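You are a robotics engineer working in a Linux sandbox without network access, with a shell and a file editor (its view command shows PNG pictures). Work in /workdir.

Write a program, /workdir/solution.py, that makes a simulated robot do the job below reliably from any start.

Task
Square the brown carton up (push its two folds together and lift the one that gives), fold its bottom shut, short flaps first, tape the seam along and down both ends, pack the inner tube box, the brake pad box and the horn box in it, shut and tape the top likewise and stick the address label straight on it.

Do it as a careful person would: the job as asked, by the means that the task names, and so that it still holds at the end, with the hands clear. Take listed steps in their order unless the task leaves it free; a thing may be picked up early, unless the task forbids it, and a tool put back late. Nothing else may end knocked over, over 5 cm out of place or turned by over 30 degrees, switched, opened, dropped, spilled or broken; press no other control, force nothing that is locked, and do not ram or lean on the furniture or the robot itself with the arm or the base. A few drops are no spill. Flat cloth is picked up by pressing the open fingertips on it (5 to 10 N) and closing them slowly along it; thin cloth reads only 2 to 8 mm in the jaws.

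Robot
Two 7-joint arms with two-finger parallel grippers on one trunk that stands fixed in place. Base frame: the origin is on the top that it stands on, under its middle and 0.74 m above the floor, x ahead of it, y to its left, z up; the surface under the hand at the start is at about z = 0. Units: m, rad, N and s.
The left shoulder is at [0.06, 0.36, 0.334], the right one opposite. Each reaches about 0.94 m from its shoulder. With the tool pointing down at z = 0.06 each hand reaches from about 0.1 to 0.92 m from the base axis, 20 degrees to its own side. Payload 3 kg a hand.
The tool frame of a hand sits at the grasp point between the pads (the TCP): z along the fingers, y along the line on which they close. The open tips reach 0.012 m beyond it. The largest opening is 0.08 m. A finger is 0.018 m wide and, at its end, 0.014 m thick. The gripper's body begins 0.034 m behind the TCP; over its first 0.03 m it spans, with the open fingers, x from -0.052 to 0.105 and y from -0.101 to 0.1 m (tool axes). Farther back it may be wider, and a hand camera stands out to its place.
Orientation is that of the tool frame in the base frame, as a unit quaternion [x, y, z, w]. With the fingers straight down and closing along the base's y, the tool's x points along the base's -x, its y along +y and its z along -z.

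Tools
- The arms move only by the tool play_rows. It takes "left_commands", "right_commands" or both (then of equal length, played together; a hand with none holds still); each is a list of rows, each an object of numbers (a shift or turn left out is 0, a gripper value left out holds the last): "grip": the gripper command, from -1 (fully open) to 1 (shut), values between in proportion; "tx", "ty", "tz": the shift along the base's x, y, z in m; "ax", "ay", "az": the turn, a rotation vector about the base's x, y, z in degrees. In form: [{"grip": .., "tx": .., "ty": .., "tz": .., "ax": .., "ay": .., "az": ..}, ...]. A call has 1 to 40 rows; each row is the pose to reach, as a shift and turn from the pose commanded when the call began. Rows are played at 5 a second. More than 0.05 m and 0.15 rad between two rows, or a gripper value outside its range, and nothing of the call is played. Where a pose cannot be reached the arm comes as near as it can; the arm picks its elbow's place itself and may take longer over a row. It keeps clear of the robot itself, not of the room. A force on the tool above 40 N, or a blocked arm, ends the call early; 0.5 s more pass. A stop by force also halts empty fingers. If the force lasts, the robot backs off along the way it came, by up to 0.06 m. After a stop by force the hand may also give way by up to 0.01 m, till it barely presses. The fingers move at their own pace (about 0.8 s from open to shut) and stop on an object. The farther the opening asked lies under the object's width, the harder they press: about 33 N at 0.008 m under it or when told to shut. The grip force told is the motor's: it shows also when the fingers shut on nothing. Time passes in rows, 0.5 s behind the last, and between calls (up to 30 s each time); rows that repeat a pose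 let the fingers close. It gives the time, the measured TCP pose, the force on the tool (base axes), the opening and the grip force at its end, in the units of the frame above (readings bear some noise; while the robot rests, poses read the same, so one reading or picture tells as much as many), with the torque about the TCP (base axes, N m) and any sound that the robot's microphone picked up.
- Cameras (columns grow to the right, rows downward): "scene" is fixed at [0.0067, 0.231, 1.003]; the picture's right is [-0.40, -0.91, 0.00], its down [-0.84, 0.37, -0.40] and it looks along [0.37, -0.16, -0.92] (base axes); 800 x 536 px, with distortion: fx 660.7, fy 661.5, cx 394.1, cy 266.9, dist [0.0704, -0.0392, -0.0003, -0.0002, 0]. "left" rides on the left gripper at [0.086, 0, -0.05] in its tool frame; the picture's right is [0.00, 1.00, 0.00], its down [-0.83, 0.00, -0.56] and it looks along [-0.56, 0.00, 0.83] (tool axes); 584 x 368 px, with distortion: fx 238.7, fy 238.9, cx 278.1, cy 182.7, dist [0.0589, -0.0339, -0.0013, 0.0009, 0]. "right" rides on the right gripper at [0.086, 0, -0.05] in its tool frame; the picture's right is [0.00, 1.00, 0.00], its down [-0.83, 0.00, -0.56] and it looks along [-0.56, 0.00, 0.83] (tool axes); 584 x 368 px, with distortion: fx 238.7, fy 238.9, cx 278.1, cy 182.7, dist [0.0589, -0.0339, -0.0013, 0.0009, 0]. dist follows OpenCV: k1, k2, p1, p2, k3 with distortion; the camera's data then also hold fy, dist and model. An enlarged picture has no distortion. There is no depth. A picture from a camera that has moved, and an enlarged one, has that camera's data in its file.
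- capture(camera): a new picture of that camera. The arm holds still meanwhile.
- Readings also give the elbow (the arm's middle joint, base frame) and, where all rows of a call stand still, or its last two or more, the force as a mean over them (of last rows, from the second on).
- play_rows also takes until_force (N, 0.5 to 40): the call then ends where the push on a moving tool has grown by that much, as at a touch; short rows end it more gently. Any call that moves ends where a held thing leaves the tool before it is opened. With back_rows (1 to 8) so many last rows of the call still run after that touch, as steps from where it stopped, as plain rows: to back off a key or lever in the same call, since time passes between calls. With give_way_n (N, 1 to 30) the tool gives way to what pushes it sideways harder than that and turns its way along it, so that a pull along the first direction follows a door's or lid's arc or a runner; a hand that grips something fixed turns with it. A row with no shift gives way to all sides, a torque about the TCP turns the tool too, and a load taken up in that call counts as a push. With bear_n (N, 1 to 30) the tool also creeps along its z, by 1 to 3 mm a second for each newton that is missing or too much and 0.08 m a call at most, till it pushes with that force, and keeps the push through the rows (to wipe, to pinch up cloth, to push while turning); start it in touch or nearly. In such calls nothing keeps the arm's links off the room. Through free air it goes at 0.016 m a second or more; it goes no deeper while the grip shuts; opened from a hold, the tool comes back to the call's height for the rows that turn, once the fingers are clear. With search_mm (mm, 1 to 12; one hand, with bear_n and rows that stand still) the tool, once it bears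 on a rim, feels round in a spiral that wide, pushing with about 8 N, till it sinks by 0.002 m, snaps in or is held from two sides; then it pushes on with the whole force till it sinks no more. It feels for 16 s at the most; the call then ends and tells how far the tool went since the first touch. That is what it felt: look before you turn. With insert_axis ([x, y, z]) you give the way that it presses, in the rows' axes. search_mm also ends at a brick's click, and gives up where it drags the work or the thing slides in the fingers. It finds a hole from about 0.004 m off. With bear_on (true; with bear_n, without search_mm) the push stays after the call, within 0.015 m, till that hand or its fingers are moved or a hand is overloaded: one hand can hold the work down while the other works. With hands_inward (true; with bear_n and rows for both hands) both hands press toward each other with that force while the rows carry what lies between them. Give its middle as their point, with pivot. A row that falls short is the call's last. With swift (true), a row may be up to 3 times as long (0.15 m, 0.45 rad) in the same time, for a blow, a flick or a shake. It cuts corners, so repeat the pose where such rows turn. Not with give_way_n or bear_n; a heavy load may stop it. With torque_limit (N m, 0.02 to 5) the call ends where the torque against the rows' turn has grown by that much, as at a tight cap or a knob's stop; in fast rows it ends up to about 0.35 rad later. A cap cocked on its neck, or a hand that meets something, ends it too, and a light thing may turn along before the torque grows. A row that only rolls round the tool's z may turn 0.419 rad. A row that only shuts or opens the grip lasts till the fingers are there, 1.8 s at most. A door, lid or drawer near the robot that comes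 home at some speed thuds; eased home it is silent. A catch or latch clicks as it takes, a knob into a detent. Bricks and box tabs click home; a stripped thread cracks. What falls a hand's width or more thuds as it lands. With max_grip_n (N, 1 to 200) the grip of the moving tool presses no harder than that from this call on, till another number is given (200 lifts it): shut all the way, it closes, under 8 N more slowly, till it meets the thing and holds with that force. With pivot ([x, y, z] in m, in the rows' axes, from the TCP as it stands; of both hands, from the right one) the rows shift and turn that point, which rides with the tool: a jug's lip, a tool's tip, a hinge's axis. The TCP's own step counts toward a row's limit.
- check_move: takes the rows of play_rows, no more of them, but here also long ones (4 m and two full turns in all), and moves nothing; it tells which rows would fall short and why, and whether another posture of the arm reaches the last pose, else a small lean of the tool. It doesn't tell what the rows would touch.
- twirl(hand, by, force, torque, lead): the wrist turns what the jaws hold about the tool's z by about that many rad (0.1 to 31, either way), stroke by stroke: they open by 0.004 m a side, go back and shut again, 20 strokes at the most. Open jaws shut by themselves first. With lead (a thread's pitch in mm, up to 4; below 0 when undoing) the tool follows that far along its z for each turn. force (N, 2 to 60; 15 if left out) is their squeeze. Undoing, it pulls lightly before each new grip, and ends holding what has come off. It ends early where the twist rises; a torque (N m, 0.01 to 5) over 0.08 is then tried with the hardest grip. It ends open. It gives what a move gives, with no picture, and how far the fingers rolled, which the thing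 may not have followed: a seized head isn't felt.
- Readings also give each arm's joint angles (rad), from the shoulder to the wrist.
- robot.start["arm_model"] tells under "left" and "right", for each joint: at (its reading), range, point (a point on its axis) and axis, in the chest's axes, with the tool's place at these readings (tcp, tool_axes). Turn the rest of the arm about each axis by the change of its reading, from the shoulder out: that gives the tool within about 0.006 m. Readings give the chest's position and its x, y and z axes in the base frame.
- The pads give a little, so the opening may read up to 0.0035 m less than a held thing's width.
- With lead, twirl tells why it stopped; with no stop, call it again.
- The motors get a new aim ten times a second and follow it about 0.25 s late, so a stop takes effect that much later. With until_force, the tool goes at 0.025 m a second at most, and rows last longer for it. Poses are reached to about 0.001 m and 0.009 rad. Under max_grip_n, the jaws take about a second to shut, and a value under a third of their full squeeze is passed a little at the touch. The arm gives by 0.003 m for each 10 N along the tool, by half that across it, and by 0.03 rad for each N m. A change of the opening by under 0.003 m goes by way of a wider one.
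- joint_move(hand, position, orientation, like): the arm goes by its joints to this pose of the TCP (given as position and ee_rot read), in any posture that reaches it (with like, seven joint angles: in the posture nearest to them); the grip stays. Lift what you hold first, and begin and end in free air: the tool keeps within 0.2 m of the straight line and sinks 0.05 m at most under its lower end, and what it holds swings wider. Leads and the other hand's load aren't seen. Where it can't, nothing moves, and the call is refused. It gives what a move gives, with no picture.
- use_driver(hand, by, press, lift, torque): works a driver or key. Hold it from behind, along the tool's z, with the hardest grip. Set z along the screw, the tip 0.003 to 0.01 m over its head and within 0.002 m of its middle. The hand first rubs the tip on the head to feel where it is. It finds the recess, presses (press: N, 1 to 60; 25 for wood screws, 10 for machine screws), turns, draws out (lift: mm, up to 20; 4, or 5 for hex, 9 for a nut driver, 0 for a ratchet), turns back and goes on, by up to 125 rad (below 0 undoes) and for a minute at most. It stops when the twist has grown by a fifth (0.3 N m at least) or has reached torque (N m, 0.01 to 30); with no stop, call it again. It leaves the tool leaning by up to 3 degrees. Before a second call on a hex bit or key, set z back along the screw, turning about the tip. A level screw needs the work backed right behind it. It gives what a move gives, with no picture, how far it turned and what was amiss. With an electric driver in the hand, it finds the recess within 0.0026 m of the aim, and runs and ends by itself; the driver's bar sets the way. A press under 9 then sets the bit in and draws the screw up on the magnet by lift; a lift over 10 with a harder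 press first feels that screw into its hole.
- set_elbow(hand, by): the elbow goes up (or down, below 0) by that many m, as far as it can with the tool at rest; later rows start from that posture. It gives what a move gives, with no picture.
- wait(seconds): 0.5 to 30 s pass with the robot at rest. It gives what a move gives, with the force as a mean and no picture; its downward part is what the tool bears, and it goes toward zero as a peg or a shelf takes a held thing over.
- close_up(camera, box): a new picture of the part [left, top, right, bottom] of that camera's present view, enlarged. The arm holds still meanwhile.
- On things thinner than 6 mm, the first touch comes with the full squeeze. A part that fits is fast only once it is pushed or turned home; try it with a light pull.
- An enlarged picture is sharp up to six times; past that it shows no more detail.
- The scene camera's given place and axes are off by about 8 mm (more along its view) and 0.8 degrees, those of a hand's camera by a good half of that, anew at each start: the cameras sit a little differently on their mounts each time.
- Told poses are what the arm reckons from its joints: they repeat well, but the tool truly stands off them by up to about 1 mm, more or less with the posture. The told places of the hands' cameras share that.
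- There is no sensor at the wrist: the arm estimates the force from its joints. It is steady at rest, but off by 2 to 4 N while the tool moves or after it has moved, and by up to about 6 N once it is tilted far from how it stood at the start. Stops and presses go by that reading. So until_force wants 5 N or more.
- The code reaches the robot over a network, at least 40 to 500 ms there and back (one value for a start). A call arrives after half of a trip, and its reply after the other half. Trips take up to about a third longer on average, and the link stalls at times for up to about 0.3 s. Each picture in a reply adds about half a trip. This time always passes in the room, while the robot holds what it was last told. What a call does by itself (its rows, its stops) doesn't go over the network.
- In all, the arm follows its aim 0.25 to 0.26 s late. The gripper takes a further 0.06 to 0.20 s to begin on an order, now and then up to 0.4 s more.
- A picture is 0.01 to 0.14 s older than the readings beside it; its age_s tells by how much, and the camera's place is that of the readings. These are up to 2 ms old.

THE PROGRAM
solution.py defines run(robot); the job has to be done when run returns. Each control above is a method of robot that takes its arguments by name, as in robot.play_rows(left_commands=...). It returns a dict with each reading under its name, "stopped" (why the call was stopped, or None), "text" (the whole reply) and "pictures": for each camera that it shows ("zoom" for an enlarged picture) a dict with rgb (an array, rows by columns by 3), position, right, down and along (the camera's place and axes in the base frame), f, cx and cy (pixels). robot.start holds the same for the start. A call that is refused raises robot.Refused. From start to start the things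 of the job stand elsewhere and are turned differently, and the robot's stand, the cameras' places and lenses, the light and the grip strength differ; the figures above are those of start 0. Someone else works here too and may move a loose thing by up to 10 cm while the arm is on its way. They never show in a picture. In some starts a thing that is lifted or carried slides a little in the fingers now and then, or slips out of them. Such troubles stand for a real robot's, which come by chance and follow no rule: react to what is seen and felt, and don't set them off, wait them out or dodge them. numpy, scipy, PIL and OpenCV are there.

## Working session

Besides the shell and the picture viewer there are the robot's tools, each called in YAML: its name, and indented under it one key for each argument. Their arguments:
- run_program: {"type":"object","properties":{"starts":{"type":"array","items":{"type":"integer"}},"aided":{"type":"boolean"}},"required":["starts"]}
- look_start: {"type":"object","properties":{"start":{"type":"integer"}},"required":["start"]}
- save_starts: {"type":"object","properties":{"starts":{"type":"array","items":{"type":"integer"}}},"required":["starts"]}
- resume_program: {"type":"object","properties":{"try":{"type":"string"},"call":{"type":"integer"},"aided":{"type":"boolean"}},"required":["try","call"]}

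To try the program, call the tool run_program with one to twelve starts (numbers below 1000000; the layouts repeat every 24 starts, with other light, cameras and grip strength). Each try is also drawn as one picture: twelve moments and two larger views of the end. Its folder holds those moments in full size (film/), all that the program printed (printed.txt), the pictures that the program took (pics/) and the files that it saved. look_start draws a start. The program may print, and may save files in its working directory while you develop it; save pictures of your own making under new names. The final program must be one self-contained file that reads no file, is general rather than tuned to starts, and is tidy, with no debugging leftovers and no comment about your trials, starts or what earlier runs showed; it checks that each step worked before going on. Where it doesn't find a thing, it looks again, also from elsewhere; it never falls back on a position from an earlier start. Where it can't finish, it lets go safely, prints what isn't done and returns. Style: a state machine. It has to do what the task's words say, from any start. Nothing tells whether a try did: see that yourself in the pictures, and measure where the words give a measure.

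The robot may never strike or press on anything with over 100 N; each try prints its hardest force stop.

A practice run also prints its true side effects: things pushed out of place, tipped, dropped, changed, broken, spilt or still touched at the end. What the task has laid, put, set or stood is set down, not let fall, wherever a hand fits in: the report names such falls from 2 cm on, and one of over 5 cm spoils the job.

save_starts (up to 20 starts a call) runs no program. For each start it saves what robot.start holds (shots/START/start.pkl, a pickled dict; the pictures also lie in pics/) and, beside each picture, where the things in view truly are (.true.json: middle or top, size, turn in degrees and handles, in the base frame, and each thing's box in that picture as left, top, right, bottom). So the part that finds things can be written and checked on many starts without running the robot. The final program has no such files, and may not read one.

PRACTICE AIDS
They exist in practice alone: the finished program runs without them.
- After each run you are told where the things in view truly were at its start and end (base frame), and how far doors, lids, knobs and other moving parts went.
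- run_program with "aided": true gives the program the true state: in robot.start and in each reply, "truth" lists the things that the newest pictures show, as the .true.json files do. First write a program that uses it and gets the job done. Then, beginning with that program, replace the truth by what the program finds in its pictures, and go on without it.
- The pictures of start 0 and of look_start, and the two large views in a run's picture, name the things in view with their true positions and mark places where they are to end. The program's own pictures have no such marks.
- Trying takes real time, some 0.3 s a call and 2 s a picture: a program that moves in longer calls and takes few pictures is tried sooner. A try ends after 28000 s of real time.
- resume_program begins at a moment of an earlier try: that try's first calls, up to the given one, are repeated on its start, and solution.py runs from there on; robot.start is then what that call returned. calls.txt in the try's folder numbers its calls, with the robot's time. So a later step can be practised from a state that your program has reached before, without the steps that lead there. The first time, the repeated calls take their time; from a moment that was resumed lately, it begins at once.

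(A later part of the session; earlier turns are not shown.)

```bash
cd /workdir; cat src/nav.py src/plans.py
```

```text
class Trouble(Exception):
    """A step did not work."""


def other(hand):
    return HANDS[hand == "left"]


def swept(hand, track, load=()):
    centres, radii, _ = balls(hand, track, load)
    return centres.reshape(-1, 3), np.tile(radii, len(track))


def nearest(postures, chains):
    return np.linalg.norm(postures[:, None] - np.array([chain[-1] for chain in chains]), axis=-1).argmin(1)


class Mover(Arms):
    """Arms that know the room: they choose postures and swing between them without touching anything."""

    def __init__(self, robot):
        super().__init__(robot)
        self.blocks = {}
        self.load = {h: [] for h in HANDS}
        self.busy = set()
        self.random = np.random.default_rng(0)

    def others(self, hand):
        h = other(hand)
        return balls(h, self.joints(h), self.load[h] + FINGER_BALLS)[:2]

    def free_room(self, hand, q):
        """The room (..., kinds) that postures leave in free air, fingers and load included.

        The last kind keeps the hand above the things, where its way's ends allow that.
        """
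        load = self.load[hand] + FINGER_BALLS
        c, r, k = balls(hand, q, load)
        room = clearances(hand, q, self.blocks, self.others(hand), load, free=True)
        room["joints"], room["self"] = room["joints"] + 0.02, room["self"] + 0.01
        low = c[..., 2] - r
        return np.stack([*room.values(), low[..., k > 0].min(-1), 0.1 * low[..., k > 4].min(-1)], -1)

    def fit(self, hand, path, blocks, others, until, later):
        """Some unlike ways (steps, n, 7) for an arm to follow a tool path, and the room that each leaves."""
        q = postures(hand, path[0], 0.06)
        q = q[least(clearances(hand, q, blocks, others, self.load[hand])) > -0.02] if len(q) else q
        if not len(q):
            return None, np.full(1, -1.0)
        track = follow(hand, q, path)
        room = clearances(hand, track, blocks, others, self.load[hand])
        if others is not None:
            room["other arm"][until:] = 1
        if later:
            room["later"] = np.tile(clearances(hand, track[-1], {}, later)["other arm"], (len(path), 1))
        strides = np.array([max(0.2, stride(a, b)) for a, b in zip(path[:1] + path, path)])
        room["pace"] = 0.08 * (0.75 - np.abs(np.diff(track, axis=0, prepend=track[:1])).max(-1) / strides[:, None])
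        room = least(room).min(0)
        keep = []
        for i in np.argsort(-room):
            if len(keep) < 12 and all(np.abs(q[i] - q[k]).max() > 0.12 for k in keep):
                keep.append(i)
        return track[:, keep], room[keep]

    def choose(self, options, touching=(), instead=None, enough=0.025, tries=12, shared=None, later=None,
               idle=PARKED):
        """The best of several plans, each a tool path for one hand or both; earlier plans win a tie.

        Gives the room that it leaves, the plan and the postures along it. The fingers may touch the
        things named in touching, and instead replaces blocks (None: leaves one out). A busy arm stays
        where it is, with shared for only so many waypoints; an idle one is taken to be in the posture idle.
        later gives, for a hand, the balls of the other arm's next work, which it has to end clear of.
        """
        blocks = {name: block for name, block in {**self.blocks, **(instead or {})}.items() if block is not None}
        ranked = [(min([3 * min(hand_room(w, blocks, touching).values()) for w in dense(plan).values()]
                       + [1.5 * hands_apart(plan)]), plan) for plan in options]
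        ranked.sort(key=lambda entry: -min(entry[0], enough))
        best = (-1.0, None, None)
        for limit, plan in ranked[:tries]:
            if min(limit, enough) <= best[0]:
                break
            tracks, room, cost = {}, np.full((1, 1), limit), 0
            for hand, path in dense(plan).items():
                others = None if other(hand) in plan else self.others(hand) if other(hand) in self.busy \
                    else balls(other(hand), idle, FINGER_BALLS)[:2]
                until = len(dense({hand: plan[hand][:shared]})[hand])
                tracks[hand], margin = self.fit(hand, path, blocks, others, until, (later or {}).get(hand))
                shape = (-1, 1) if hand == "left" else (1, -1)
                room = np.minimum(room, margin.reshape(shape))
                if room.max() <= best[0]:
                    break
                cost = cost + np.linalg.norm(tracks[hand][0] - self.joints(hand), axis=1).reshape(shape)
            else:
                if len(plan) > 1:
                    apart = arms_apart(tracks["left"][:, :, None], tracks["right"][:, None], self.load)
                    room = np.minimum(room, apart.min(0))
                pick = np.unravel_index((np.minimum(room, enough) + 0.2 * room - 0.0008 * cost).argmax(), room.shape)
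                if room[pick] > best[0]:
                    best = (min(room[pick], enough), plan, {h: t[:, pick[HANDS.index(h)]] for h, t in tracks.items()})
        return best

    def line_free(self, hand, a, b, need):
        """Whether straight joint paths from a to b (both (..., 7)) leave the room needed."""
        t = np.linspace(0, 1, 25).reshape((-1,) + (1,) * max(np.ndim(a), np.ndim(b)))
        q = a + (b - a) * t
        tcp = links(q)[-1][0]
        stray = np.linalg.norm(tcp - tcp[0] - (tcp[-1] - tcp[0]) * t, axis=-1).max(0) > 0.19
        sinks = tcp[..., 2].min(0) < np.minimum(tcp[0, ..., 2], tcp[-1, ..., 2]) - 0.045
        return ~stray & ~sinks & (self.free_room(hand, q) >= need).all((0, -1))

    def route(self, hand, goal, wish):
        """Postures to swing through, the goal last: two trees of straight legs grow till they meet."""
        start = self.joints(hand)
        need = np.minimum(wish, self.free_room(hand, np.array([start, goal])).min(0) - 0.003)
        if self.line_free(hand, start, goal, need):
            return [goal]
        trees = [[[start]], [[goal]]]
        for i in range(80):
            grown, facing = trees[i % 2], trees[1 - i % 2]
            need = np.minimum(need, wish + 0.005 - i / 4000)
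            aims = start + (goal - start) * self.random.uniform(0, 1, (40, 1))
            aims = np.clip(aims + self.random.normal(0, 0.5 + i / 80, (40, 7)), JOINT_LO + 0.1, JOINT_HI - 0.1)
            stems = [grown[k] for k in nearest(aims, grown)]
            roots = np.array([chain[-1] for chain in stems])
            tips = roots + (aims - roots) * self.random.uniform(0.1, 0.7, (40, 1))
            good = self.line_free(hand, roots, tips, need) & (self.free_room(hand, tips) > need + 0.005).all(-1)
            new = [stems[k] + [tips[k]] for k in np.flatnonzero(good)]
            if not new:
                continue
            grown += new
            mates = [facing[k] for k in nearest(tips[good], facing)]
            met = self.line_free(hand, tips[good], np.array([chain[-1] for chain in mates]), need)
            found = [self.shorten(hand, (new[k] + mates[k][::-1])[::-1 if i % 2 else 1], need)
                     for k in np.flatnonzero(met)[:5]]
            if found:
                return min(found, key=lambda c: np.linalg.norm(np.diff(c, axis=0), axis=1).sum() + len(c))[1:]
        return None

    def shorten(self, hand, chain, need):
        out, i = [chain[0]], 0
        while i < len(chain) - 1:
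            free = self.line_free(hand, chain[i], np.array(chain[i + 1:]), need)
            i += 1 + max(np.flatnonzero(free), default=0)
            out.append(chain[i])
        return out

    def sweep(self, hand, pose, goal):
        """One straight swing of the joints; in halves where the robot refuses the whole."""
        try:
            self.check(self.swing(hand, pose, goal))
        except self.robot.Refused:
            if np.abs(goal - self.joints(hand)).max() < 0.5:
                raise
            half = (goal + self.joints(hand)) / 2
            self.sweep(hand, forward(hand, half), half)
            self.sweep(hand, pose, goal)

    def travel(self, hand, pose, goal):
        """Swing through free air to a pose, in the posture goal."""
        if np.abs(goal - self.joints(hand)).max() < 0.25 and np.linalg.norm(pose.p - self.aim[hand].p) < 0.03:
            return self.go(**{hand: pose.moved(0)})
        for wish in (0.028, 0.04, 0.05, 0.025):
            chain = self.route(hand, goal, wish)
            try:
                for q in chain or ():
                    self.sweep(hand, pose if q is chain[-1] else forward(hand, q), q)
                if chain:
                    return
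            except self.robot.Refused:
                self.sync(hand)
            if other(hand) not in self.busy and not self.parked(other(hand)):
                self.busy.add(hand)
                try:
                    self.park(other(hand))
                finally:
                    self.busy.discard(hand)
            else:
                self.move(**{hand: self.aim[hand].moved(0.03 * Z)})
        raise Trouble("the %s arm finds no way" % hand)

    def check(self, stop):
        if stop:
            raise Trouble(stop)

    def go(self, **how):
        """A move that has to reach its end."""
        self.check(self.move(**how))

    def parked(self, hand):
        return np.abs(self.joints(hand) - PARKED).max() < 0.2

    def park(self, hand):
        if not self.parked(hand):
            self.travel(hand, forward(hand, PARKED), PARKED)

    def enter(self, plan, tracks):
        """Bring the hands to the start of a plan, the one first that has more room there."""
        room = {h: ball_gap(*balls(h, t[::3], self.load[h])[:2], *self.others(h)) for h, t in tracks.items()}
        order = sorted(plan, key=lambda h: -room[h][0])
        first = order[0]
        if other(first) not in self.busy and (room[first][0] if len(plan) > 1 else room[first].min()) < 0.05:
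            self.park(other(first))
        self.travel(first, plan[first][0], tracks[first][0])
        if len(plan) > 1:
            self.busy.add(first)
            try:
                self.travel(order[1], plan[order[1]][0], tracks[order[1]][0])
            finally:
                self.busy.discard(first)
        if any(path[0].grip is not None for path in plan.values()):
            self.play({h: [self.aim[h].moved(0, path[0].grip)] for h, path in plan.items()})

    def playable(self, plan, count=None):
        """Whether the robot itself expects to get through a plan's first waypoints from where it stands."""
        count = count or max(map(len, plan.values()))
        rows = {h + "_commands": self.rows(h, (path + path[-1:] * count)[:count]) for h, path in plan.items()}
        return not any("fall short" in key for key in self.robot.check_move(**rows))

    def approach(self, options, need=0.0, **limits):
        """Go to the start of the best plan, in postures that can follow it; gives that plan."""
        for _ in range(4):
            room, plan, tracks = self.choose(options, **limits)
            if room < need:
                break
            self.enter(plan, tracks)
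            if room > 0.014 or self.playable(plan, limits.get("shared")):
                return plan
            options = [option for option in options if option is not plan]
        raise Trouble("it is out of reach")


def leaning(tip, out, tilt, camera=1):
    """Shut fingers that lean toward out, their inner edge at tip; the camera is on the outer side or (-1) the inner."""
    R = lean(out, tilt, camera * out)
    return Pose(tip - R @ vec(-0.009 * camera, 0, 0.012), R, SHUT)


def touch(point, normal, R, grip=SHUT):
    """Fingers with axes R that touch a face, the middle of their tips over point."""
    return Pose(point + normal * (np.abs(normal @ R) @ (0.009, 0.014, 0)) - 0.012 * R[:, 2], R, grip)


def raised(pose, height):
    return pose.moved(height * Z, pose.grip)


def drag_plans(start, goal, points, grip):
    """Fingertips press on a thing, at one of these points of its own, and slide it."""
    stages, plans = [Pose(start.p, start.R).toward(Pose(goal.p, goal.R), t) for t in (0, 0.5, 1)], []
    for point, tilt, way in itertools.product(points, (0, 20, 40)[:2 + (grip == SHUT)], range(0, 360, 45)):
        press = touch(point, Z, lean(heading(way), tilt, -heading(way)), grip)
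        poses = [press.on(stage.p, stage.R) for stage in stages]
        plans += [{hand: [raised(poses[0], 0.07), raised(poses[0], 0.012)] + poses + [raised(poses[-1], 0.07)]}
                  for hand in HANDS]
    return plans


def square_plan(carton, shift, across):
    """The fingers push the folds together and the right one lifts its fold, on to where the carton will stay square."""
    along = carton.along
    fold = carton.p * (1, 1, 0) - (0.115 + 0.08 * math.cos(rad(carton.corner))) * along + across * carton.across

    def stage(corner, press, over=0.0):
        c, s = math.cos(rad(corner)), math.sin(rad(corner))
        foot = fold + shift * (1 - max(c, 0)) * along
        height = np.interp(corner, (12, 20, 40, 50, 60, 70), (0.0035, 0.005, 0.0053, 0.0075, 0.01, 0.016))
        wall = max(0, height - 0.006) * c / s - CARD * s * (corner > 45)
        return (leaning(foot + (press + wall) * along + height * Z, -along, np.interp(corner, (40, 75), (8, 32))),
                leaning(foot + (0.23 + 0.16 * c - press) * along + (0.003 + over + 0.16 * s) * Z, along, 8, -1))

    start = max(FLAT, carton.corner)
    rising = [stage(start, -0.01)] + [stage(a, np.interp(a, (12, 35), (0.007, 0.002)))
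                                      for a in (start, 6, 12, 20, 30, 40, 50, 60, 70, 80, 90, 96) if a >= start]
    left, right = map(list, zip(*rising))
    left += [left[-1].moved(-0.01 * along), left[-1].moved(0.14 * (Z - along))]
    right += [stage(100, 0, -0.001)[1]] * 2 + [stage(a, 0, (a - 110) * 1e-4)[1] for a in (110, 120, 128, 133.5)]
    right += [stage(a, -0.003, 0.008)[1] for a in (125, 110, 95, 80)]
    return {"left": [raised(left[0], 0.1), raised(left[0], 0.02)] + left,
            "right": [raised(right[0], 0.1), raised(right[0], 0.02)] + right + [right[-1].moved(0.04 * (along + Z))]}


def square_plans(carton):
    """Each with its cost and with how far the carton goes to the right meanwhile."""
    return [(cost, shift, square_plan(carton, shift, x - carton.p[0])) for shift in (0, 0.06, 0.12)
            for x, cost in ((0.365, 0), (0.35, 0.03), (0.336, 0.12)) if abs(x - carton.p[0]) < 0.038]


def overfolded(carton, shift):
    return Carton(carton.p + (shift - 0.08 * math.cos(rad(carton.corner)) - 0.056) * carton.along, carton.R, 134)


def clamp_plan(stages, turned, point, up, tilt):
    """Both hands clamp the end walls and take the carton through stages, themselves turning as the stages in turned."""
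    start, goal, plan = stages[0], stages[-1], {}
    point = point + X * point[2] / math.tan(rad(start.corner))
    for hand, out in zip(HANDS, (-X, X)):
        R = tool(-out * math.sin(rad(tilt)) - up * math.cos(rad(tilt)), out)
        poses = [Pose(stage.at(*point + (HALF[0] - 0.003) * out) - like.R @ R @ vec(-0.009, 0, 0.012), like.R @ R, SHUT)
                 for stage, like in zip(stages, turned)]
        first, last = poses[0].moved(start.R @ out * 0.02, SHUT), poses[-1].moved(goal.R @ out * 0.015, SHUT)
        plan[hand] = [raised(first, 0.06), first] + poses + [last, raised(last, 0.06)]
    return plan


def shift_plans(start, goal, awkward=False):
    """The hands lean far enough to stay clear of upright flaps, or else meet no more than the short ones.

    From an awkward place they may take hold in more ways, and need not be square to the walls.
    """
    stages = start.between(goal, 3)
    holds = itertools.product((42, 30), (0.05, 0.025, 0, -0.03), (30, 50, 10, -15)) if awkward \
        else ((42, 0.05, 30), (42, 0.05, 50), (42, 0.03, 10), (30, 0.02, 10))
    return [clamp_plan(stages, turned, np.round(start.R[2] + start.R[0]) * (0, 0.022, across),
                       start.R.T @ turn(-start.along, rad(away)) @ Z, tilt)
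            for tilt, across, away in holds for turned in (stages, stages[2:] * 3)[:1 + awkward]]


def turn_plans(start, goal, leans):
    """A quarter turn: the hands turn only a part of the way, and the carton rolls through the rest between them."""
    back = -unit(goal.R @ start.R[2] * (1, 1, 0))
    landing = [goal.rolled(back, angle) for angle in (25, 17, 8, 0)]
    air = [start] + start.between(landing[0], 5, 0.015)
    return [clamp_plan(air + landing, air + landing[:1] * 4, np.round(start.R[2] + goal.R[2]) * (0, height, 0.05),
                       start.R.T @ turn(-start.along, rad(away)) @ Z, tilt)
            for away in leans for tilt in (20, 25, 18) for height in (0.025, 0.015)]


def tip_plans(start, goal):
    """One hand takes the upper long flap of the lying carton between its fingers and tips the carton upright."""
    point = vec(0, HINGE["long"][1] + FLAP - 0.018, HINGE["long"][0])
    rolling = [start.rolled(-start.R[:, 1], angle) for angle in np.linspace(0, 45, 5)]
    plans = []
    for hand, camera in itertools.product(HANDS[::-1], (1, -1)):
        R = tool(-Y, camera * X)
        first = Pose(start.at(*point), rolling[-1].R @ R, gap(0.06))
        near = first.moved(0.04 * start.R[:, 1], first.grip)
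        poses = [raised(near, 0.05), near, first]
        poses += [Pose(stage.at(*point), first.R, gap(0.01 + 0.036 * math.sin(rad(45 - 11.25 * k))))
                  for k, stage in enumerate(rolling)]
        poses += [Pose(stage.at(*point), stage.R @ R, SHUT) for stage in rolling[-1].between(goal, 5, 0.001)]
        plans.append({hand: poses + [poses[-1].moved(0, gap(0.03)), poses[-1].moved(0.07 * Z, gap(0.03))]})
    return plans


def on_flap(hinge, out, angle, reach, R, face=1):
    """Fingers on a flap's outer face (or -1, its inner one), reach from the hinge, with the flap folded in by angle."""
    c, s = math.cos(rad(angle)), math.sin(rad(angle))
    normal, way = face * (out * c + Z * s), Z * c - out * s
    if normal @ R[:, 2] > 0:
        side = face * unit(np.cross(R[:, 2], np.cross(Z, out)))
        return touch(hinge + FLAP * way + (FLAP - reach) * R[:, 2] + CARD / 2 * side, side, R)
    return touch(hinge + reach * way + CARD / 2 * normal, normal, R)


def spread_plans(carton, kind, till):
    """Both hands bend a pair of flaps outward."""
    u, v = carton.along, carton.across
    if kind == "short":
        ways = [[(out, lean(unit(tilt * out + away * v), math.hypot(tilt, away), out), 0) for out in (-u, u)]
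                for tilt, away in ((15, 0), (15, 10), (10, 20))]
    else:
        ways = [[(-v, lean(-v, tilt, -v), along * u), (v, lean(v, 25, v), along * u)][::order]
                for order, along, tilt in itertools.product((1, -1), (0, 0.025, -0.025), (12, 5))]
    first, plans = max(carton.pair(kind).max(), 0) + 10, []
    for way in ways:
        arcs = [[on_flap(carton.hinge(kind, out) + shift, out, a, 0.06, R, -1)
                 for a in (first, 0, -20, -40, -60, -80, -95, -till)] for out, R, shift in way]
        plans.append({hand: [raised(arc[0], 0.06)] + arc + [arc[-3], arc[-4], raised(arc[-5], 0.05)]
                      for hand, arc in zip(HANDS, arcs)})
    return plans


def short_plans(carton, till):
    """Both hands fold the short flaps in, and on past level so that they stay down."""
    first = min(carton.pair("short").min(), 0) - 6
    angles = [first] + [a for a in (-45, -30, -15, 0, 20, 40, 60, 75, 90, 105, 115) if a > first + 5] + [till]
    plans = []
    for ends in itertools.product(((15, 0), (0, 15), (10, 25)), ((15, 0), (15, 6), (10, 10))):
        plan = {}
        for hand, out in zip(HANDS, (-carton.along, carton.along)):
            arc = []
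            for a in angles:
                tilt, away = (np.interp(a, (-60, 0), pair) for pair in zip(*ends))
                R = tool(-Z - math.tan(rad(tilt)) * out - math.tan(rad(away)) * carton.across, out)
                arc.append(on_flap(carton.hinge("short", out), out, a, np.interp(a, (-20, 20, 90), (0.06, 0.054, 0.036)), R))
            entry = arc[0].moved(0.01 * out, SHUT)
            plan[hand] = [raised(entry, 0.07), entry] + arc + [arc[-4], raised(arc[-4], 0.13)]
        plans.append(plan)
    return plans


def long_arc(carton, out, along, back, tilts, camera):
    """The way of fingers that close a long flap, leaning more and more toward back."""
    hinge = carton.hinge("long", out) + along * carton.along
    arc = [on_flap(hinge, out, a, np.interp(a, (0, 60), (0.066, 0.054)),
                   lean(back, np.interp(a, (-20, 70), tilts), camera * back))
           for a in (-80, -45, -25, 0, 20, 40, 60, 75, 88)]
    arc[0] = arc[0].moved(0.008 * out + 0.012 * Z, SHUT)
    return [raised(arc[0], 0.06)] + arc


def far_plans(carton):
    """The right hand closes the far long flap; the left one holds both short flaps down, unless a long one does that."""
    v = carton.across
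    press = Pose(carton.top(0, -0.055, -0.005), lean(-v, 10, -v), OPEN)
    left = [raised(press, height) for height in (0.1, 0, 0, 0, 0, 0, 0, 0.01, 0.01, 0.02, 0.02, 0.11)]
    plans = []
    for tilt, aside, along in itertools.product((10, -4), (25, 50), (-0.06, -0.04)):
        far = long_arc(carton, v, along, turn(Z, rad(aside)) @ v, (tilt, 50), 1)
        plans.append({"left": left} if carton.pair("long").max() < 20 else {})
        plans[-1]["right"] = far[:1] + far[:-1] + [raised(far[-1], -0.012)] * 2
    return plans


# The left arm's posture as it holds the long flaps shut.
HOLDING = vec(-0.77, -0.15, 2.05, 2.39, -0.59, 0.92, -0.92)


def near_plans(carton):
    """The left hand closes the near long flap and then holds both, a finger on each."""
    v = carton.across
    plans = []
    for (aside, along), tilts in itertools.product(((30, 0.055), (40, 0.064), (50, 0.055), (50, 0.07)),
                                                   ((-15, 35), (-15, 25), (-4, 25))):
        near = long_arc(carton, -v, along, turn(Z, rad(aside)) @ -v, tilts, -1)
        plans.append({"left": near + [near[-1].moved(d, OPEN) for d in (0, 0.033 * v, 0.033 * v - 0.0075 * Z)]})
    return plans


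# The hand on the gun's handle, and balls (x, y, radius) that cover the gun, in the gun's frame.
GRIP = Pose((-0.187, 0.0335, 0.002), lean(X, 12, -X))
GUN_BALLS = [(0, 0, 0.03), (-0.04, 0.025, 0.035), (-0.103, 0.06, 0.06), (-0.22, 0.0335, 0.022), (-0.25, 0.0335, 0.022),
             (-0.28, 0.0335, 0.022)]
# The roller's way, in legs: along the seam, over the carton's top, and the handle's angle to the way of travel.
TAPING = {"come": [(-0.161, 0.06, 95), (-0.151, -0.05, 95)],
          "stick": [(-0.125, -0.05, 95)],
          "climb": [(-0.123, -0.05, 95), (-0.123, -0.008, 95)],
          "round": [(-0.133, 0.002, 95), (-0.127, 0.018, 95), (-0.107, 0.018, 92)],
          "press": [(-0.107, 0.007, 92)],
          "start": [(-0.08, 0.007, 92)],
          "cross": [(-0.04, 0.007, 88), (0, 0.007, 80), (0.04, 0.007, 68), (0.08, 0.007, 55), (0.105, 0.007, 44)],
          "descend": [(0.119, 0.008, 38), (0.13, 0.008, 34), (0.137, 0.002, 30), (0.137, -0.012, 28),
                      (0.125, -0.012, 28), (0.125, -0.055, 28)],
          "cut": [(0.127, -0.055, 48), (0.13, -0.055, 56)],
          "leave": [(0.16, -0.055, 56), (0.18, 0.03, 56)]}


def gun_load(grip=GRIP):
    return [(*grip.R.T @ (vec(x, y, 0) - grip.p), radius) for x, y, radius in GUN_BALLS]


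def gun_pose(carton, grip, along, over, angle):
    handle = carton.along * math.cos(rad(angle)) + Z * math.sin(rad(angle))
    R = np.column_stack([-handle, np.cross(handle, carton.across), carton.across])
    return grip.on(carton.top(along, 0, over), R)


def tape_legs(carton, grip=GRIP):
    return {leg: [gun_pose(carton, grip, *stage) for stage in stages] for leg, stages in TAPING.items()}


def tape_path(carton, grip=GRIP):
    return sum(tape_legs(carton, grip).values(), [])


def gun_path(gun):
    """From over the gun, down onto its handle, and up with it."""
    grasp = GRIP.on(gun.p, gun.R)
    return [grasp.moved(-0.07 * grasp.R[:, 2], OPEN), grasp.moved(0, OPEN), grasp.moved(0.03 * Z),
            grasp.moved(0.1 * Z + 0.04 * X)]


def gun_down_plans(hand, places):
    return [{hand: [pose.moved(0) for pose in gun_path(place)[::-1]]} for place in places]


# How each box goes in: along and across the seam, its roll, the hand's pitch, and the height of its middle.
PACKING = {"inner tube box": (-0.06, 0.007, -25, 18, 0.047), "brake pad box": (0.005, 0.005, 2, 15, 0.032),
           "horn box": (0.058, -0.009, 17, 6, 0.045)}
BOX_LOAD = [(x, 0, 0.022, 0.036) for x in (-0.025, 0.025)]


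def box_grasp(thing, yaw, pitch, roll=0):
    """The hand on a box, turned by yaw from its length, leaning by pitch with the camera up and by roll to the side."""
    x = turn(Z, rad(yaw)) @ thing.R[:, 0]
    depth = 0.003 + 0.0005 * abs(roll)
    return Pose(thing.p + Z * (thing.p[2] - depth), turn(x, rad(roll)) @ lean(-x, pitch, x), OPEN)


def lifted(hand, grasp):
    """Up from a grasp, and a little away from the arm's base where that is near."""
    out = (grasp.p - SHOULDER[hand]) * (1, 1, 0)
    return [raised(grasp, 0.05), grasp.moved(0.1 * Z + unit(out) * np.clip(0.3 - np.linalg.norm(out), 0, 0.05), grasp.grip)]


def pick_plans(thing, grasps, hands=HANDS):
    """Plans to pick a box up, from both ends, for each grasp (yaw, pitch, roll)."""
    poses = [box_grasp(thing, yaw + end, pitch, roll) for yaw, pitch, roll in grasps for end in (0, 180)]
    return [{hand: lifted(hand, pose)[::-1] + [pose]} for pose in poses for hand in hands]


def any_grasps(thing):
    """The grasps by which a box can be carried, the squarest first."""
    grasps = list(itertools.product((0, 20, -20), (0, 20, -20, 40, -40), (0, 12, -12)))
    if thing.block().size[0] < 0.072:
        grasps += [(90, pitch, 0) for pitch in (0, 20, -20, 40, -40)]
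    return sorted(grasps, key=lambda g: min(abs(g[0]), 30) + abs(g[1]) / 3 + 2 * abs(g[2]))


def pack_plans(carton, name, box, hand):
    along, across, roll, pitch, height = PACKING[name]
    rolled = turn(-carton.across, rad(roll))
    plans = []
    for x in (carton.across, -carton.across):
        middle = carton.p * (1, 1, 0) + along * carton.along + across * x + (height + box.p[2] - BOXES[name].p[2]) * Z
        pose = Pose(middle + rolled @ Z * (box.p[2] - 0.003), rolled @ lean(-x, pitch, x))
        plans.append({hand: [raised(pose, 0.17), raised(pose, 0.05), pose]})
    return plans


def scoop_plans(label, hand, face):
    """The lower finger lifts the label's free end into line with the fingers, and they close on it.

    face is 1 if the label's printed face is to be toward the tool's y, else -1.
    """
    way, plans = label.R[:, 1], []
    end = label.at(0, -0.057, 0)
    for slope in map(rad, (60, 55, 65, 70)):
        down, over = way * math.cos(slope) - Z * math.sin(slope), way * math.sin(slope) + Z * math.cos(slope)
        R = tool(down, face * np.cross(over, down))
        stages = [(end - 0.012 * way - 0.004 * Z, 0.06), (end - 0.003 * way - 0.004 * Z, 0.06)]
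        stages += [(end + 0.038 * (way * (1 - math.cos(a)) + Z * math.sin(a)), width)
                   for a, width in zip(np.linspace(0, slope, 5), (0.06, 0.06, 0.05, 0.02, 0))]
        poses = [Pose(point + 0.002 * down + width / 2 * over, R, gap(width)) for point, width in stages]
        plans.append({hand: [raised(poses[0], 0.05)] + poses + [raised(poses[-1], 0.03), raised(poses[-1], 0.11)]})
    return plans


def lay_plans(carton, hand, face):
    """The hand lays the label down from its far end on, and lets go once the other one presses that end."""
    u, slope, plans = carton.along * np.sign(SHOULDER[hand][1]), rad(55), []
    down, over = u * math.cos(slope) - Z * math.sin(slope), u * math.sin(slope) + Z * math.cos(slope)
    for across, tilt, side in itertools.product((0.04, -0.04), (20, 35), (1, -1)):
        end = carton.top(0, across) + 0.065 * u
        tips = [end - 0.1 * down + height * Z for height in (0.06, 0.02, 0)]
        tips += [end - (0.1 - bent + bent * math.sin(slope) / slope) * u + bent * (1 - math.cos(slope)) / slope * Z
                 for bent in (0.1, 0.045)]
        laying = [Pose(tip - 0.012 * down, tool(down, face * np.cross(over, down))) for tip in tips]
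        laying += [laying[-1]] * 2 + [laying[-1].moved(d, gap(0.02)) for d in (
            0.01 * over, 0.01 * over - 0.015 * u, 0.01 * over - 0.04 * u + 0.01 * Z, 0.06 * Z - 0.05 * u)]
        press = touch(end - 0.02 * u, Z, lean(u, tilt, side * u))
        away = press.moved(0.09 * Z + 0.05 * u, SHUT)
        ways = {hand: laying, other(hand): [away] * 5 + [raised(press, 0.02)] + [raised(press, -0.003)] * 5 + [away]}
        plans.append({h: ways[h] for h in HANDS})
    return plans


def press_plans(label):
    """Two fingertips press the label down, from one end to the other."""
    plans = []
    for hand, tilt, camera in itertools.product(HANDS[::-1], (0, 15), (1, -1)):
        way = label.R[:, 1] * np.sign(label.R[1, 1] * SHOULDER[hand][1])
        presses = [touch(label.p + along * way, Z, lean(way, tilt, camera * way), gap(0.034))
                   for along in np.linspace(0.046, -0.046, 5) * -np.sign(way[1])]
        plans.append({hand: [raised(presses[0], 0.06)] + [raised(press, height) for press in presses
                                                          for height in (0.008, -0.003, -0.003, 0.008)]
                      + [raised(presses[-1], 0.06)]})
    return plans
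```

```bash
cd /workdir; sed -n 1,330p src/job.py
```

```text
SPOT = vec(0.274, 0, 0)
WORK_ZONE = np.stack(np.meshgrid(np.arange(0.15, 0.43, 0.02), np.arange(-0.225, 0.22, 0.02), 0.02), -1).reshape(-1, 3)
NOTHING = np.zeros((0, 3))
# The angles that the flaps are bent to, and those at which they come to rest.
SPREAD = {"long": (106, -53), "short": (120, -62)}
OVERFOLD = ((132, 68), (122, 59))
# The seconds for which a fold is held, so that its crease sets.
CREASING = 5
# The roller's press, which alone keeps the carton from following the tape while the left hand changes its hold.
ROLLER_PRESS = 16
# The legs of a drag; it meets the thing slowly.
DRAGGING = (2, 0.025), (3, 0.003), (5, 0.008), (6, 0.025)
# The state to go back to when one has failed, if not the same.
RETRY = {"square": "make_room", "tape": "fold_long", "check_tape": "fold_long"}
MOST_STEPS = 70


def room_to(blocks, points):
    return min(block.distance(points).min() for block in blocks)


def hand_points(plan):
    finger = np.concatenate([FINGER_SKIN, FINGER_SKIN @ MIRROR, HAND_SKIN])
    return np.concatenate([pose.p + finger @ pose.R.T for path in plan.values() for pose in path])


class Handler(Looker):
    """The ways of handling things that several steps share."""

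    def __init__(self, robot):
        super().__init__(robot)
        self.held, self.holding = {}, {}
        self.gun_home = self.handle_seen = None

    def begin(self, name, options, need=0.0, **limits):
        """Go to the start of the best plan for work on a thing, and make sure that the thing is still there."""
        plan = self.approach(options, need, **limits)
        self.confirm(name, list(plan))
        return plan

    def begin_on_carton(self, options, whole=False, **limits):
        instead = {"carton": self.carton.body() if whole else None}
        return self.begin("carton", options, -0.005, touching=("carton",), instead=instead, **limits)

    def follow(self, plan, *legs):
        """Play a plan in legs: the waypoint that each ends before, the length of its steps, the seconds to stay."""
        first = 1
        for last, step, *stay in legs:
            paths = {h: path[first:last] for h, path in plan.items() if path[first:last]}
            self.go(**paths, step=step, spin=min(0.13, 7 * step), hold=1)
            if stay:
                self.wait(*stay)
            first = last

    def expect(self, carton, *others):
        """Look whether the carton is now as expected, or like one of the others."""
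        self.note("carton", carton)
        return self.find("carton", others=others)

    def centre(self, spot=SPOT, within=0.012):
        """Shift the carton to the spot, square to the robot, if it is not there."""
        carton, goal = self.carton, self.carton.aligned(spot)
        if (np.abs([*(carton.p - goal.p)[:2], carton.yaw - goal.yaw]) > within * vec(1, 2, 6)).any():
            awkward = self.choose(shift_plans(carton, goal), ("carton",), {"carton": None}, 0.006)[0] < 0.005
            plan = self.begin_on_carton(shift_plans(carton, goal, awkward), tries=64, enough=0.015 if awkward else 0.025)
            self.follow(plan, (2, 0.02), (3, 0.006), (-1, 0.008), (None, 0.03))
            self.expect(goal, carton)

    def grasp(self, hand, name, load, widths):
        self.grip(hand, SHUT)
        if not widths[0] < self.width(hand) < widths[1]:
            self.grip(hand, OPEN)
            raise Trouble("the fingers missed the " + name)
        thing, pose = self.things[name], self.aim[hand]
        self.held[hand], self.load[hand] = name, load
        self.holding[hand] = Pose((pose.p - thing.p) @ thing.R, thing.R.T @ pose.R)
        self.forget(name)

    def holds(self, hand):
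        if self.width(hand) < 0.008:
            raise Trouble("the %s has slipped out" % self.held[hand])

    def release(self, hand, grip):
        self.holds(hand)
        self.grip(hand, grip)
        self.load[hand] = []
        del self.held[hand]

    def pick_box(self, name, grasps, hands=HANDS):
        """Pick a box up; gives the hand."""
        thing = self.things[name]
        (hand, path), = self.begin(name, pick_plans(thing, grasps, hands), touching=(name,), tries=250, enough=0.015).items()
        self.go(**{hand: path[1:]}, step=0.015, hold=1)
        self.grasp(hand, name, BOX_LOAD, (0.024, 0.076))
        self.go(**{hand: [pose.moved(0) for pose in path[1::-1]]}, step=0.02)
        self.holds(hand)
        return hand

    def packable(self, name, thing, margin):
        """Whether a box that stands like this can be picked up when its turn comes, with the open carton at the spot."""
        instead = dict.fromkeys(list(PACKING)[:list(PACKING).index(name) + 1])
        if self.carton.end == 0:
            flaps = {kind: rest for kind, (_, rest) in SPREAD.items()}
            instead["carton"] = Carton(SPOT + 0.015 * Y, UPRIGHT).folded(**flaps).block()
        plans = pick_plans(thing, [(0, PACKING[name][3], 0)])
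        return self.choose(plans, instead=instead, enough=margin + 0.001)[0] > margin

    def free_places(self, name, keep_clear, spacing):
        """Places on the bare table for a box, the nearest first."""
        box = self.things[name]
        grid = np.stack(np.meshgrid(np.arange(0.12, 0.67, 0.025), np.arange(-0.7, 0.72, 0.025), box.p[2]), -1).reshape(-1, 3)
        for hand in HANDS:
            grid = grid[np.linalg.norm((grid - SHOULDER[hand])[:, :2], axis=1) > 0.25]
        for block in self.gun_home.blocks("gun").values():
            grid = grid[np.min([block.distance(grid + d * Y) for d in (0, 0.06, 0.12, 0.18)], 0) > 0.09]
        others = [block for key, block in self.blocks.items() if key not in ("leaflet", "carton")]
        for p in sorted(grid[self.blocks["leaflet"].distance(grid) > 0.13], key=lambda p: np.linalg.norm(p - box.p)):
            for yaw in (0, 90, 45, 135):
                place = box.placed(p, turn(Z, rad(yaw)))
                points = place.points()
                if place.block().distance(keep_clear).min() > 0.02 and room_to(others, points) > spacing and self.on_table(points):
                    yield place

    def set_box_down(self, hand, keep_clear):
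        """Set the held box on a free place from which it can be packed; failing that, within the other hand's reach."""
        name, hold = self.held[hand], self.holding[hand]
        for clear, spacing, suits in ((keep_clear, 0.045, lambda place: self.packable(name, place, 0.018)),
                                      (keep_clear, 0.025, lambda place: self.packable(name, place, 0.012)),
                                      (keep_clear, 0.025, lambda place: self.packable(name, place, 0.007)),
                                      (self.carton.points(), 0.045, lambda place: self.ease(place, (other(hand),), 12) > 0.014)):
            for place in self.free_places(name, clear, spacing):
                poses = [hold.on(place.p + 0.001 * Z, turn(Z, end) @ place.R) for end in (0, math.pi)]
                room, plan, tracks = self.choose([{hand: lifted(hand, pose)[::-1] + [pose]} for pose in poses], enough=0.016)
                if room > 0.015 and suits(place):
                    self.enter(plan, tracks)
                    self.move(**{hand: plan[hand][1:]}, step=0.012, hold=1)
                    self.release(hand, OPEN)
                    self.note(name, place)
                    return self.go(**{hand: plan[hand][1::-1]}, step=0.02)
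        raise Trouble("there is no free place for the " + name)

    def ease(self, box, hands, tries=60):
        """The room that these hands have to pick a box up."""
        own = {name: None for name in BOXES if self.things[name] is box}
        return self.choose(pick_plans(box, any_grasps(box), hands), instead=own, enough=0.015, tries=tries)[0]

    def draw_out(self, name):
        """Slide a box by its top to where a grasp fits, away from the nearer arm's base."""
        box = self.things[name]
        out = min((box.p - shoulder for shoulder in SHOULDER.values()), key=np.linalg.norm)
        self.forget(name)
        goals = [box.placed(box.p + far * heading(way), box.R) for far in (0.04, 0.07, 0.1) for way in range(0, 360, 30)
                 if heading(way) @ out > -0.02]
        goals = [goal for goal in goals if self.on_table(goal.points())
                 and room_to(self.blocks.values(), np.linspace(box.points(), goal.points(), 4)) > 0.008]
        goal = max([box] + goals, key=lambda goal: self.ease(goal, HANDS, 40))
        self.note(name, box)
        if goal is not box:
            plans = drag_plans(box, goal, [(box.p[2] - 0.002) * Z], SHUT)
            self.follow(self.begin(name, plans, touching=(name,), tries=48), *DRAGGING)
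            self.note(name, goal)
        return self.find(name, ("left",))

    def move_box(self, names, keep_clear):
        """Move the one of these boxes that is the easiest to get at."""
        name = max(names, key=lambda name: self.ease(self.things[name], HANDS))
        box = self.find(name, ("left",))
        if self.ease(box, HANDS, 250) < 0.011:
            box = self.draw_out(name)
        hands = HANDS[:1] if self.ease(box, HANDS[:1], 24) > 0.014 else HANDS
        self.set_box_down(self.pick_box(name, any_grasps(box), hands), keep_clear)

    def gun_in_reach(self, gun, margin, idle=HOLDING):
        """Whether the right hand can pick the gun up from there while the left one holds the carton."""
        instead = {**gun.blocks("gun"), "carton": None}
        return self.choose([{"right": gun_path(gun)}], gun.solids, instead, margin + 0.001, idle=idle)[0] > margin

    def fetch_gun(self, hand):
        gun = self.things["gun"]
        path = self.begin("gun", [{hand: gun_path(gun)}], -0.005, touching=gun.solids)[hand]
        self.go(**{hand: path[1]}, step=0.02, hold=1)
        self.grasp(hand, "gun", gun_load(), (0.012, 0.028))
        self.handle_seen = self.handle_width(hand, GRIP)
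        self.go(**{hand: path[2]}, step=0.01)
        self.go(**{hand: path[3]}, step=0.02)
        self.holds(hand)

    def gun_places(self, keep_clear):
        """Free places for the gun that leave these points clear, those nearest to its first place first."""
        shifts = itertools.product(np.arange(-0.024, 0.13, 0.012), np.arange(0.024, -0.25, -0.012))
        taken = np.concatenate([thing.points() for name, thing in self.things.items() if name != "gun"] + [keep_clear])
        for shift in sorted(shifts, key=np.linalg.norm):
            place = self.gun_home.varied((*shift, 0))
            if room_to(place.blocks("gun").values(), taken) > 0.012 and self.on_table(place.points()):
                yield place

    def at_home(self, gun, reach):
        middles = [thing.at(-0.14, 0.05, 0) for thing in (gun, self.gun_home)]
        return np.linalg.norm(middles[0] - middles[1]) < reach and abs(gun.yaw - self.gun_home.yaw) < 0.4

    def home_places(self):
        return list(itertools.takewhile(lambda place: self.at_home(place, 0.035), self.gun_places(NOTHING)))

    def lay_gun(self, hand, keep_clear=None):
        """Lay the gun down in its own place; failing that, or with points to keep clear, where it is easy to pick up."""
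        easy = (place for place in self.gun_places(NOTHING if keep_clear is None else keep_clear)
                if self.gun_in_reach(place, 0.014, HOLDING if hand == "right" else PARKED))
        for group in (self.home_places() if keep_clear is None else [], easy, easy, easy):
            places = list(itertools.islice(group, 25))
            plans = gun_down_plans(hand, places)
            room, plan, tracks = self.choose(plans, enough=0.012, tries=25)
            if room > 0.004:
                self.enter(plan, tracks)
                self.follow(plan, (2, 0.02))
                self.move(**{hand: plan[hand][2]}, step=0.006, hold=1)
                self.release(hand, OPEN)
                self.note("gun", places[plans.index(plan)])
                return self.go(**{hand: plan[hand][3]})
        raise Trouble("there is no free place for the gun")

    def park_gun(self, keep_clear):
        """Where the gun lies too near the right arm's base, the left hand first brings it within reach."""
        hand = "right" if self.gun_in_reach(self.find("gun", ("right",)), 0.004, PARKED) else "left"
        self.fetch_gun(hand)
        self.lay_gun(hand, keep_clear if hand == "right" else NOTHING)

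    def make_way(self, plans_for, xs, enough=0.01):
        """Shift the carton to one of these distances from the robot if the plans that come next lack room where it is."""
        def room(carton):
            return self.choose(plans_for(carton), ("carton",), {"carton": None}, enough, 20)[0]

        if room(self.carton) < enough:
            best = max((self.carton.aligned(x * X) for x in xs), key=room)
            if room(best) > room(self.carton) + 0.002:
                self.centre(best.p, 0.004)

    def hold_carton(self):
        """The left hand holds the carton down behind the gun."""
        u, plans = self.carton.along, []
        for tilt, camera in itertools.product((0, 15), (u, -u)):
            press = touch(self.carton.top(-0.06), Z, lean(-u, tilt, camera), OPEN)
            plans.append({"left": [raised(press, height) for height in (0.07, 0.01, -0.004)]})
        plan = self.approach(plans, -0.005, instead={"carton": self.carton.body()})
        self.follow(plan, (2, 0.02))
        self.move(left=plan["left"][2], step=0.003, hold=1)

    def flaps_shut(self, hands, *others):
        """Whether both long flaps are seen to be shut, and not sprung back."""
        shut = self.carton.folded(short=90, long=90)
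        self.note("carton", shut)
        sprung = [shut.folded(long=pair) for pair in ((48, 90), (90, 48), (48, 48))]
        return self.find("carton", hands, [*sprung, *others]).pair("long").min() > 75

    def lift(self, hand, height=0.09):
        self.busy.discard(hand)
        return self.move(**{hand: self.aim[hand].moved(height * Z)}, step=0.02)


class Job(Handler):
    """The state machine: each state does one step, checks it and gives the name of the next."""

    def __init__(self, robot):
        super().__init__(robot)
        self.to_pack = list(PACKING)
        self.lost = []
        self.stuck = None

    def survey(self):
        self.blocks = {"leaflet": solid((0.53, -0.4, 0), (0.75, 0.3, 0.27)), "things": solid((0, -0.6, 0), (0.65, 0.8, 0.1))}
        self.go(**{h: self.aim[h].moved(max(0.01, 0.38 - self.aim[h].p[2]) * Z, OPEN) for h in HANDS})
        self.survey_table()
        self.gun_home = self.things["gun"]
        return "make_room"

    def squaring_places(self):
        """Places for the flat carton, the cheapest first, each with a plan, the points to be clear and what is on them."""
        carton, movable = self.carton, {"gun": 0.5, **dict.fromkeys(BOXES, 0.12)}
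        places = [carton.resting((x, y, 0), LYING) for x in (0.33, 0.315, 0.345, 0.3)
                  for y in np.arange(-0.18, 0.17, 0.015)]
        places += [carton] * bool(0.3 < carton.p[0] < 0.37 and abs(carton.yaw + math.pi / 2) < 0.12)
        crowding = {name for name in movable if room_to(self.things[name].blocks(name).values(), WORK_ZONE) < 0.004}
        crowding |= {name for name in BOXES if not self.packable(name, self.things[name], 0.006)}
        crowding |= set() if self.gun_in_reach(self.things["gun"], 0.009) else {"gun"}
        found = []
        for place in places:
            dragged = [stage.points() for stage in carton.between(place, 3)[1:] if place is not carton]
            for cost, shift, plan in square_plans(place):
                points = np.concatenate([hand_points({h: path[2:-2:2] for h, path in plan.items()}),
                                         overfolded(place, shift).points()] + dragged)
                blocking = crowding | {name for name, thing in self.things.items()
                                       if name != "carton" and room_to(thing.blocks(name).values(), points) < 0.007}
                if all(name in movable for name in blocking):
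                    cost += sum(movable[name] for name in blocking) + 0.5 * abs(place.p[1] + 0.08 - shift)
                    cost += (place is not carton) * (0.1 + 0.5 * np.linalg.norm(place.p - carton.p))
                    found.append((cost + abs(place.p[0] - 0.335), place, plan, points, sorted(blocking)))
        return [entry[1:] for entry in sorted(found, key=lambda entry: entry[0])]

    def make_room(self):
        """Move what is in the way, and bring the flat carton to where both folds can be reached."""
        if self.carton.corner > 10:
            return "square"
        for place, plan, points, blocking in self.squaring_places():
            gone = {key: None for name in blocking + ["carton"] for key in self.things[name].blocks(name)}
            keep_clear = np.concatenate([points, WORK_ZONE])
            if self.choose([plan], instead=gone)[0] > 0.008 and ("gun" not in blocking or any(self.gun_places(keep_clear))):
                break
        else:
            raise Trouble("there is no room to square the carton up")
        boxes = [name for name in blocking if name in BOXES]
        if boxes:
            self.move_box(boxes, keep_clear)
        elif blocking:
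            self.park_gun(keep_clear)
        elif place is not self.carton:
            spots = [vec(along, across, 0.0058 - place.p[2]) for along in (0, 0.07, -0.07) for across in (0, 0.07)]
            self.follow(self.begin_on_carton(drag_plans(self.carton, place, spots, OPEN), tries=200), *DRAGGING)
            if np.linalg.norm(self.expect(place, self.carton).p - place.p) > 0.015:
                raise Trouble("the flat carton did not follow the fingers")
            return "square"
        return "make_room" if blocking else "square"

    def square(self):
        carton = self.carton
        others = [block for name, block in self.blocks.items() if name != "carton"]
        options = sorted(square_plans(carton), key=lambda o: o[0] + 0.5 * abs(carton.p[1] + 0.08 - o[1]))
        options = [option for option in options if room_to(others, overfolded(carton, option[1]).points()) > 0.002]
        plan = self.begin_on_carton([plan for _, _, plan in options], enough=0.015)
        shift = next(shift for _, shift, option in options if option is plan)
```

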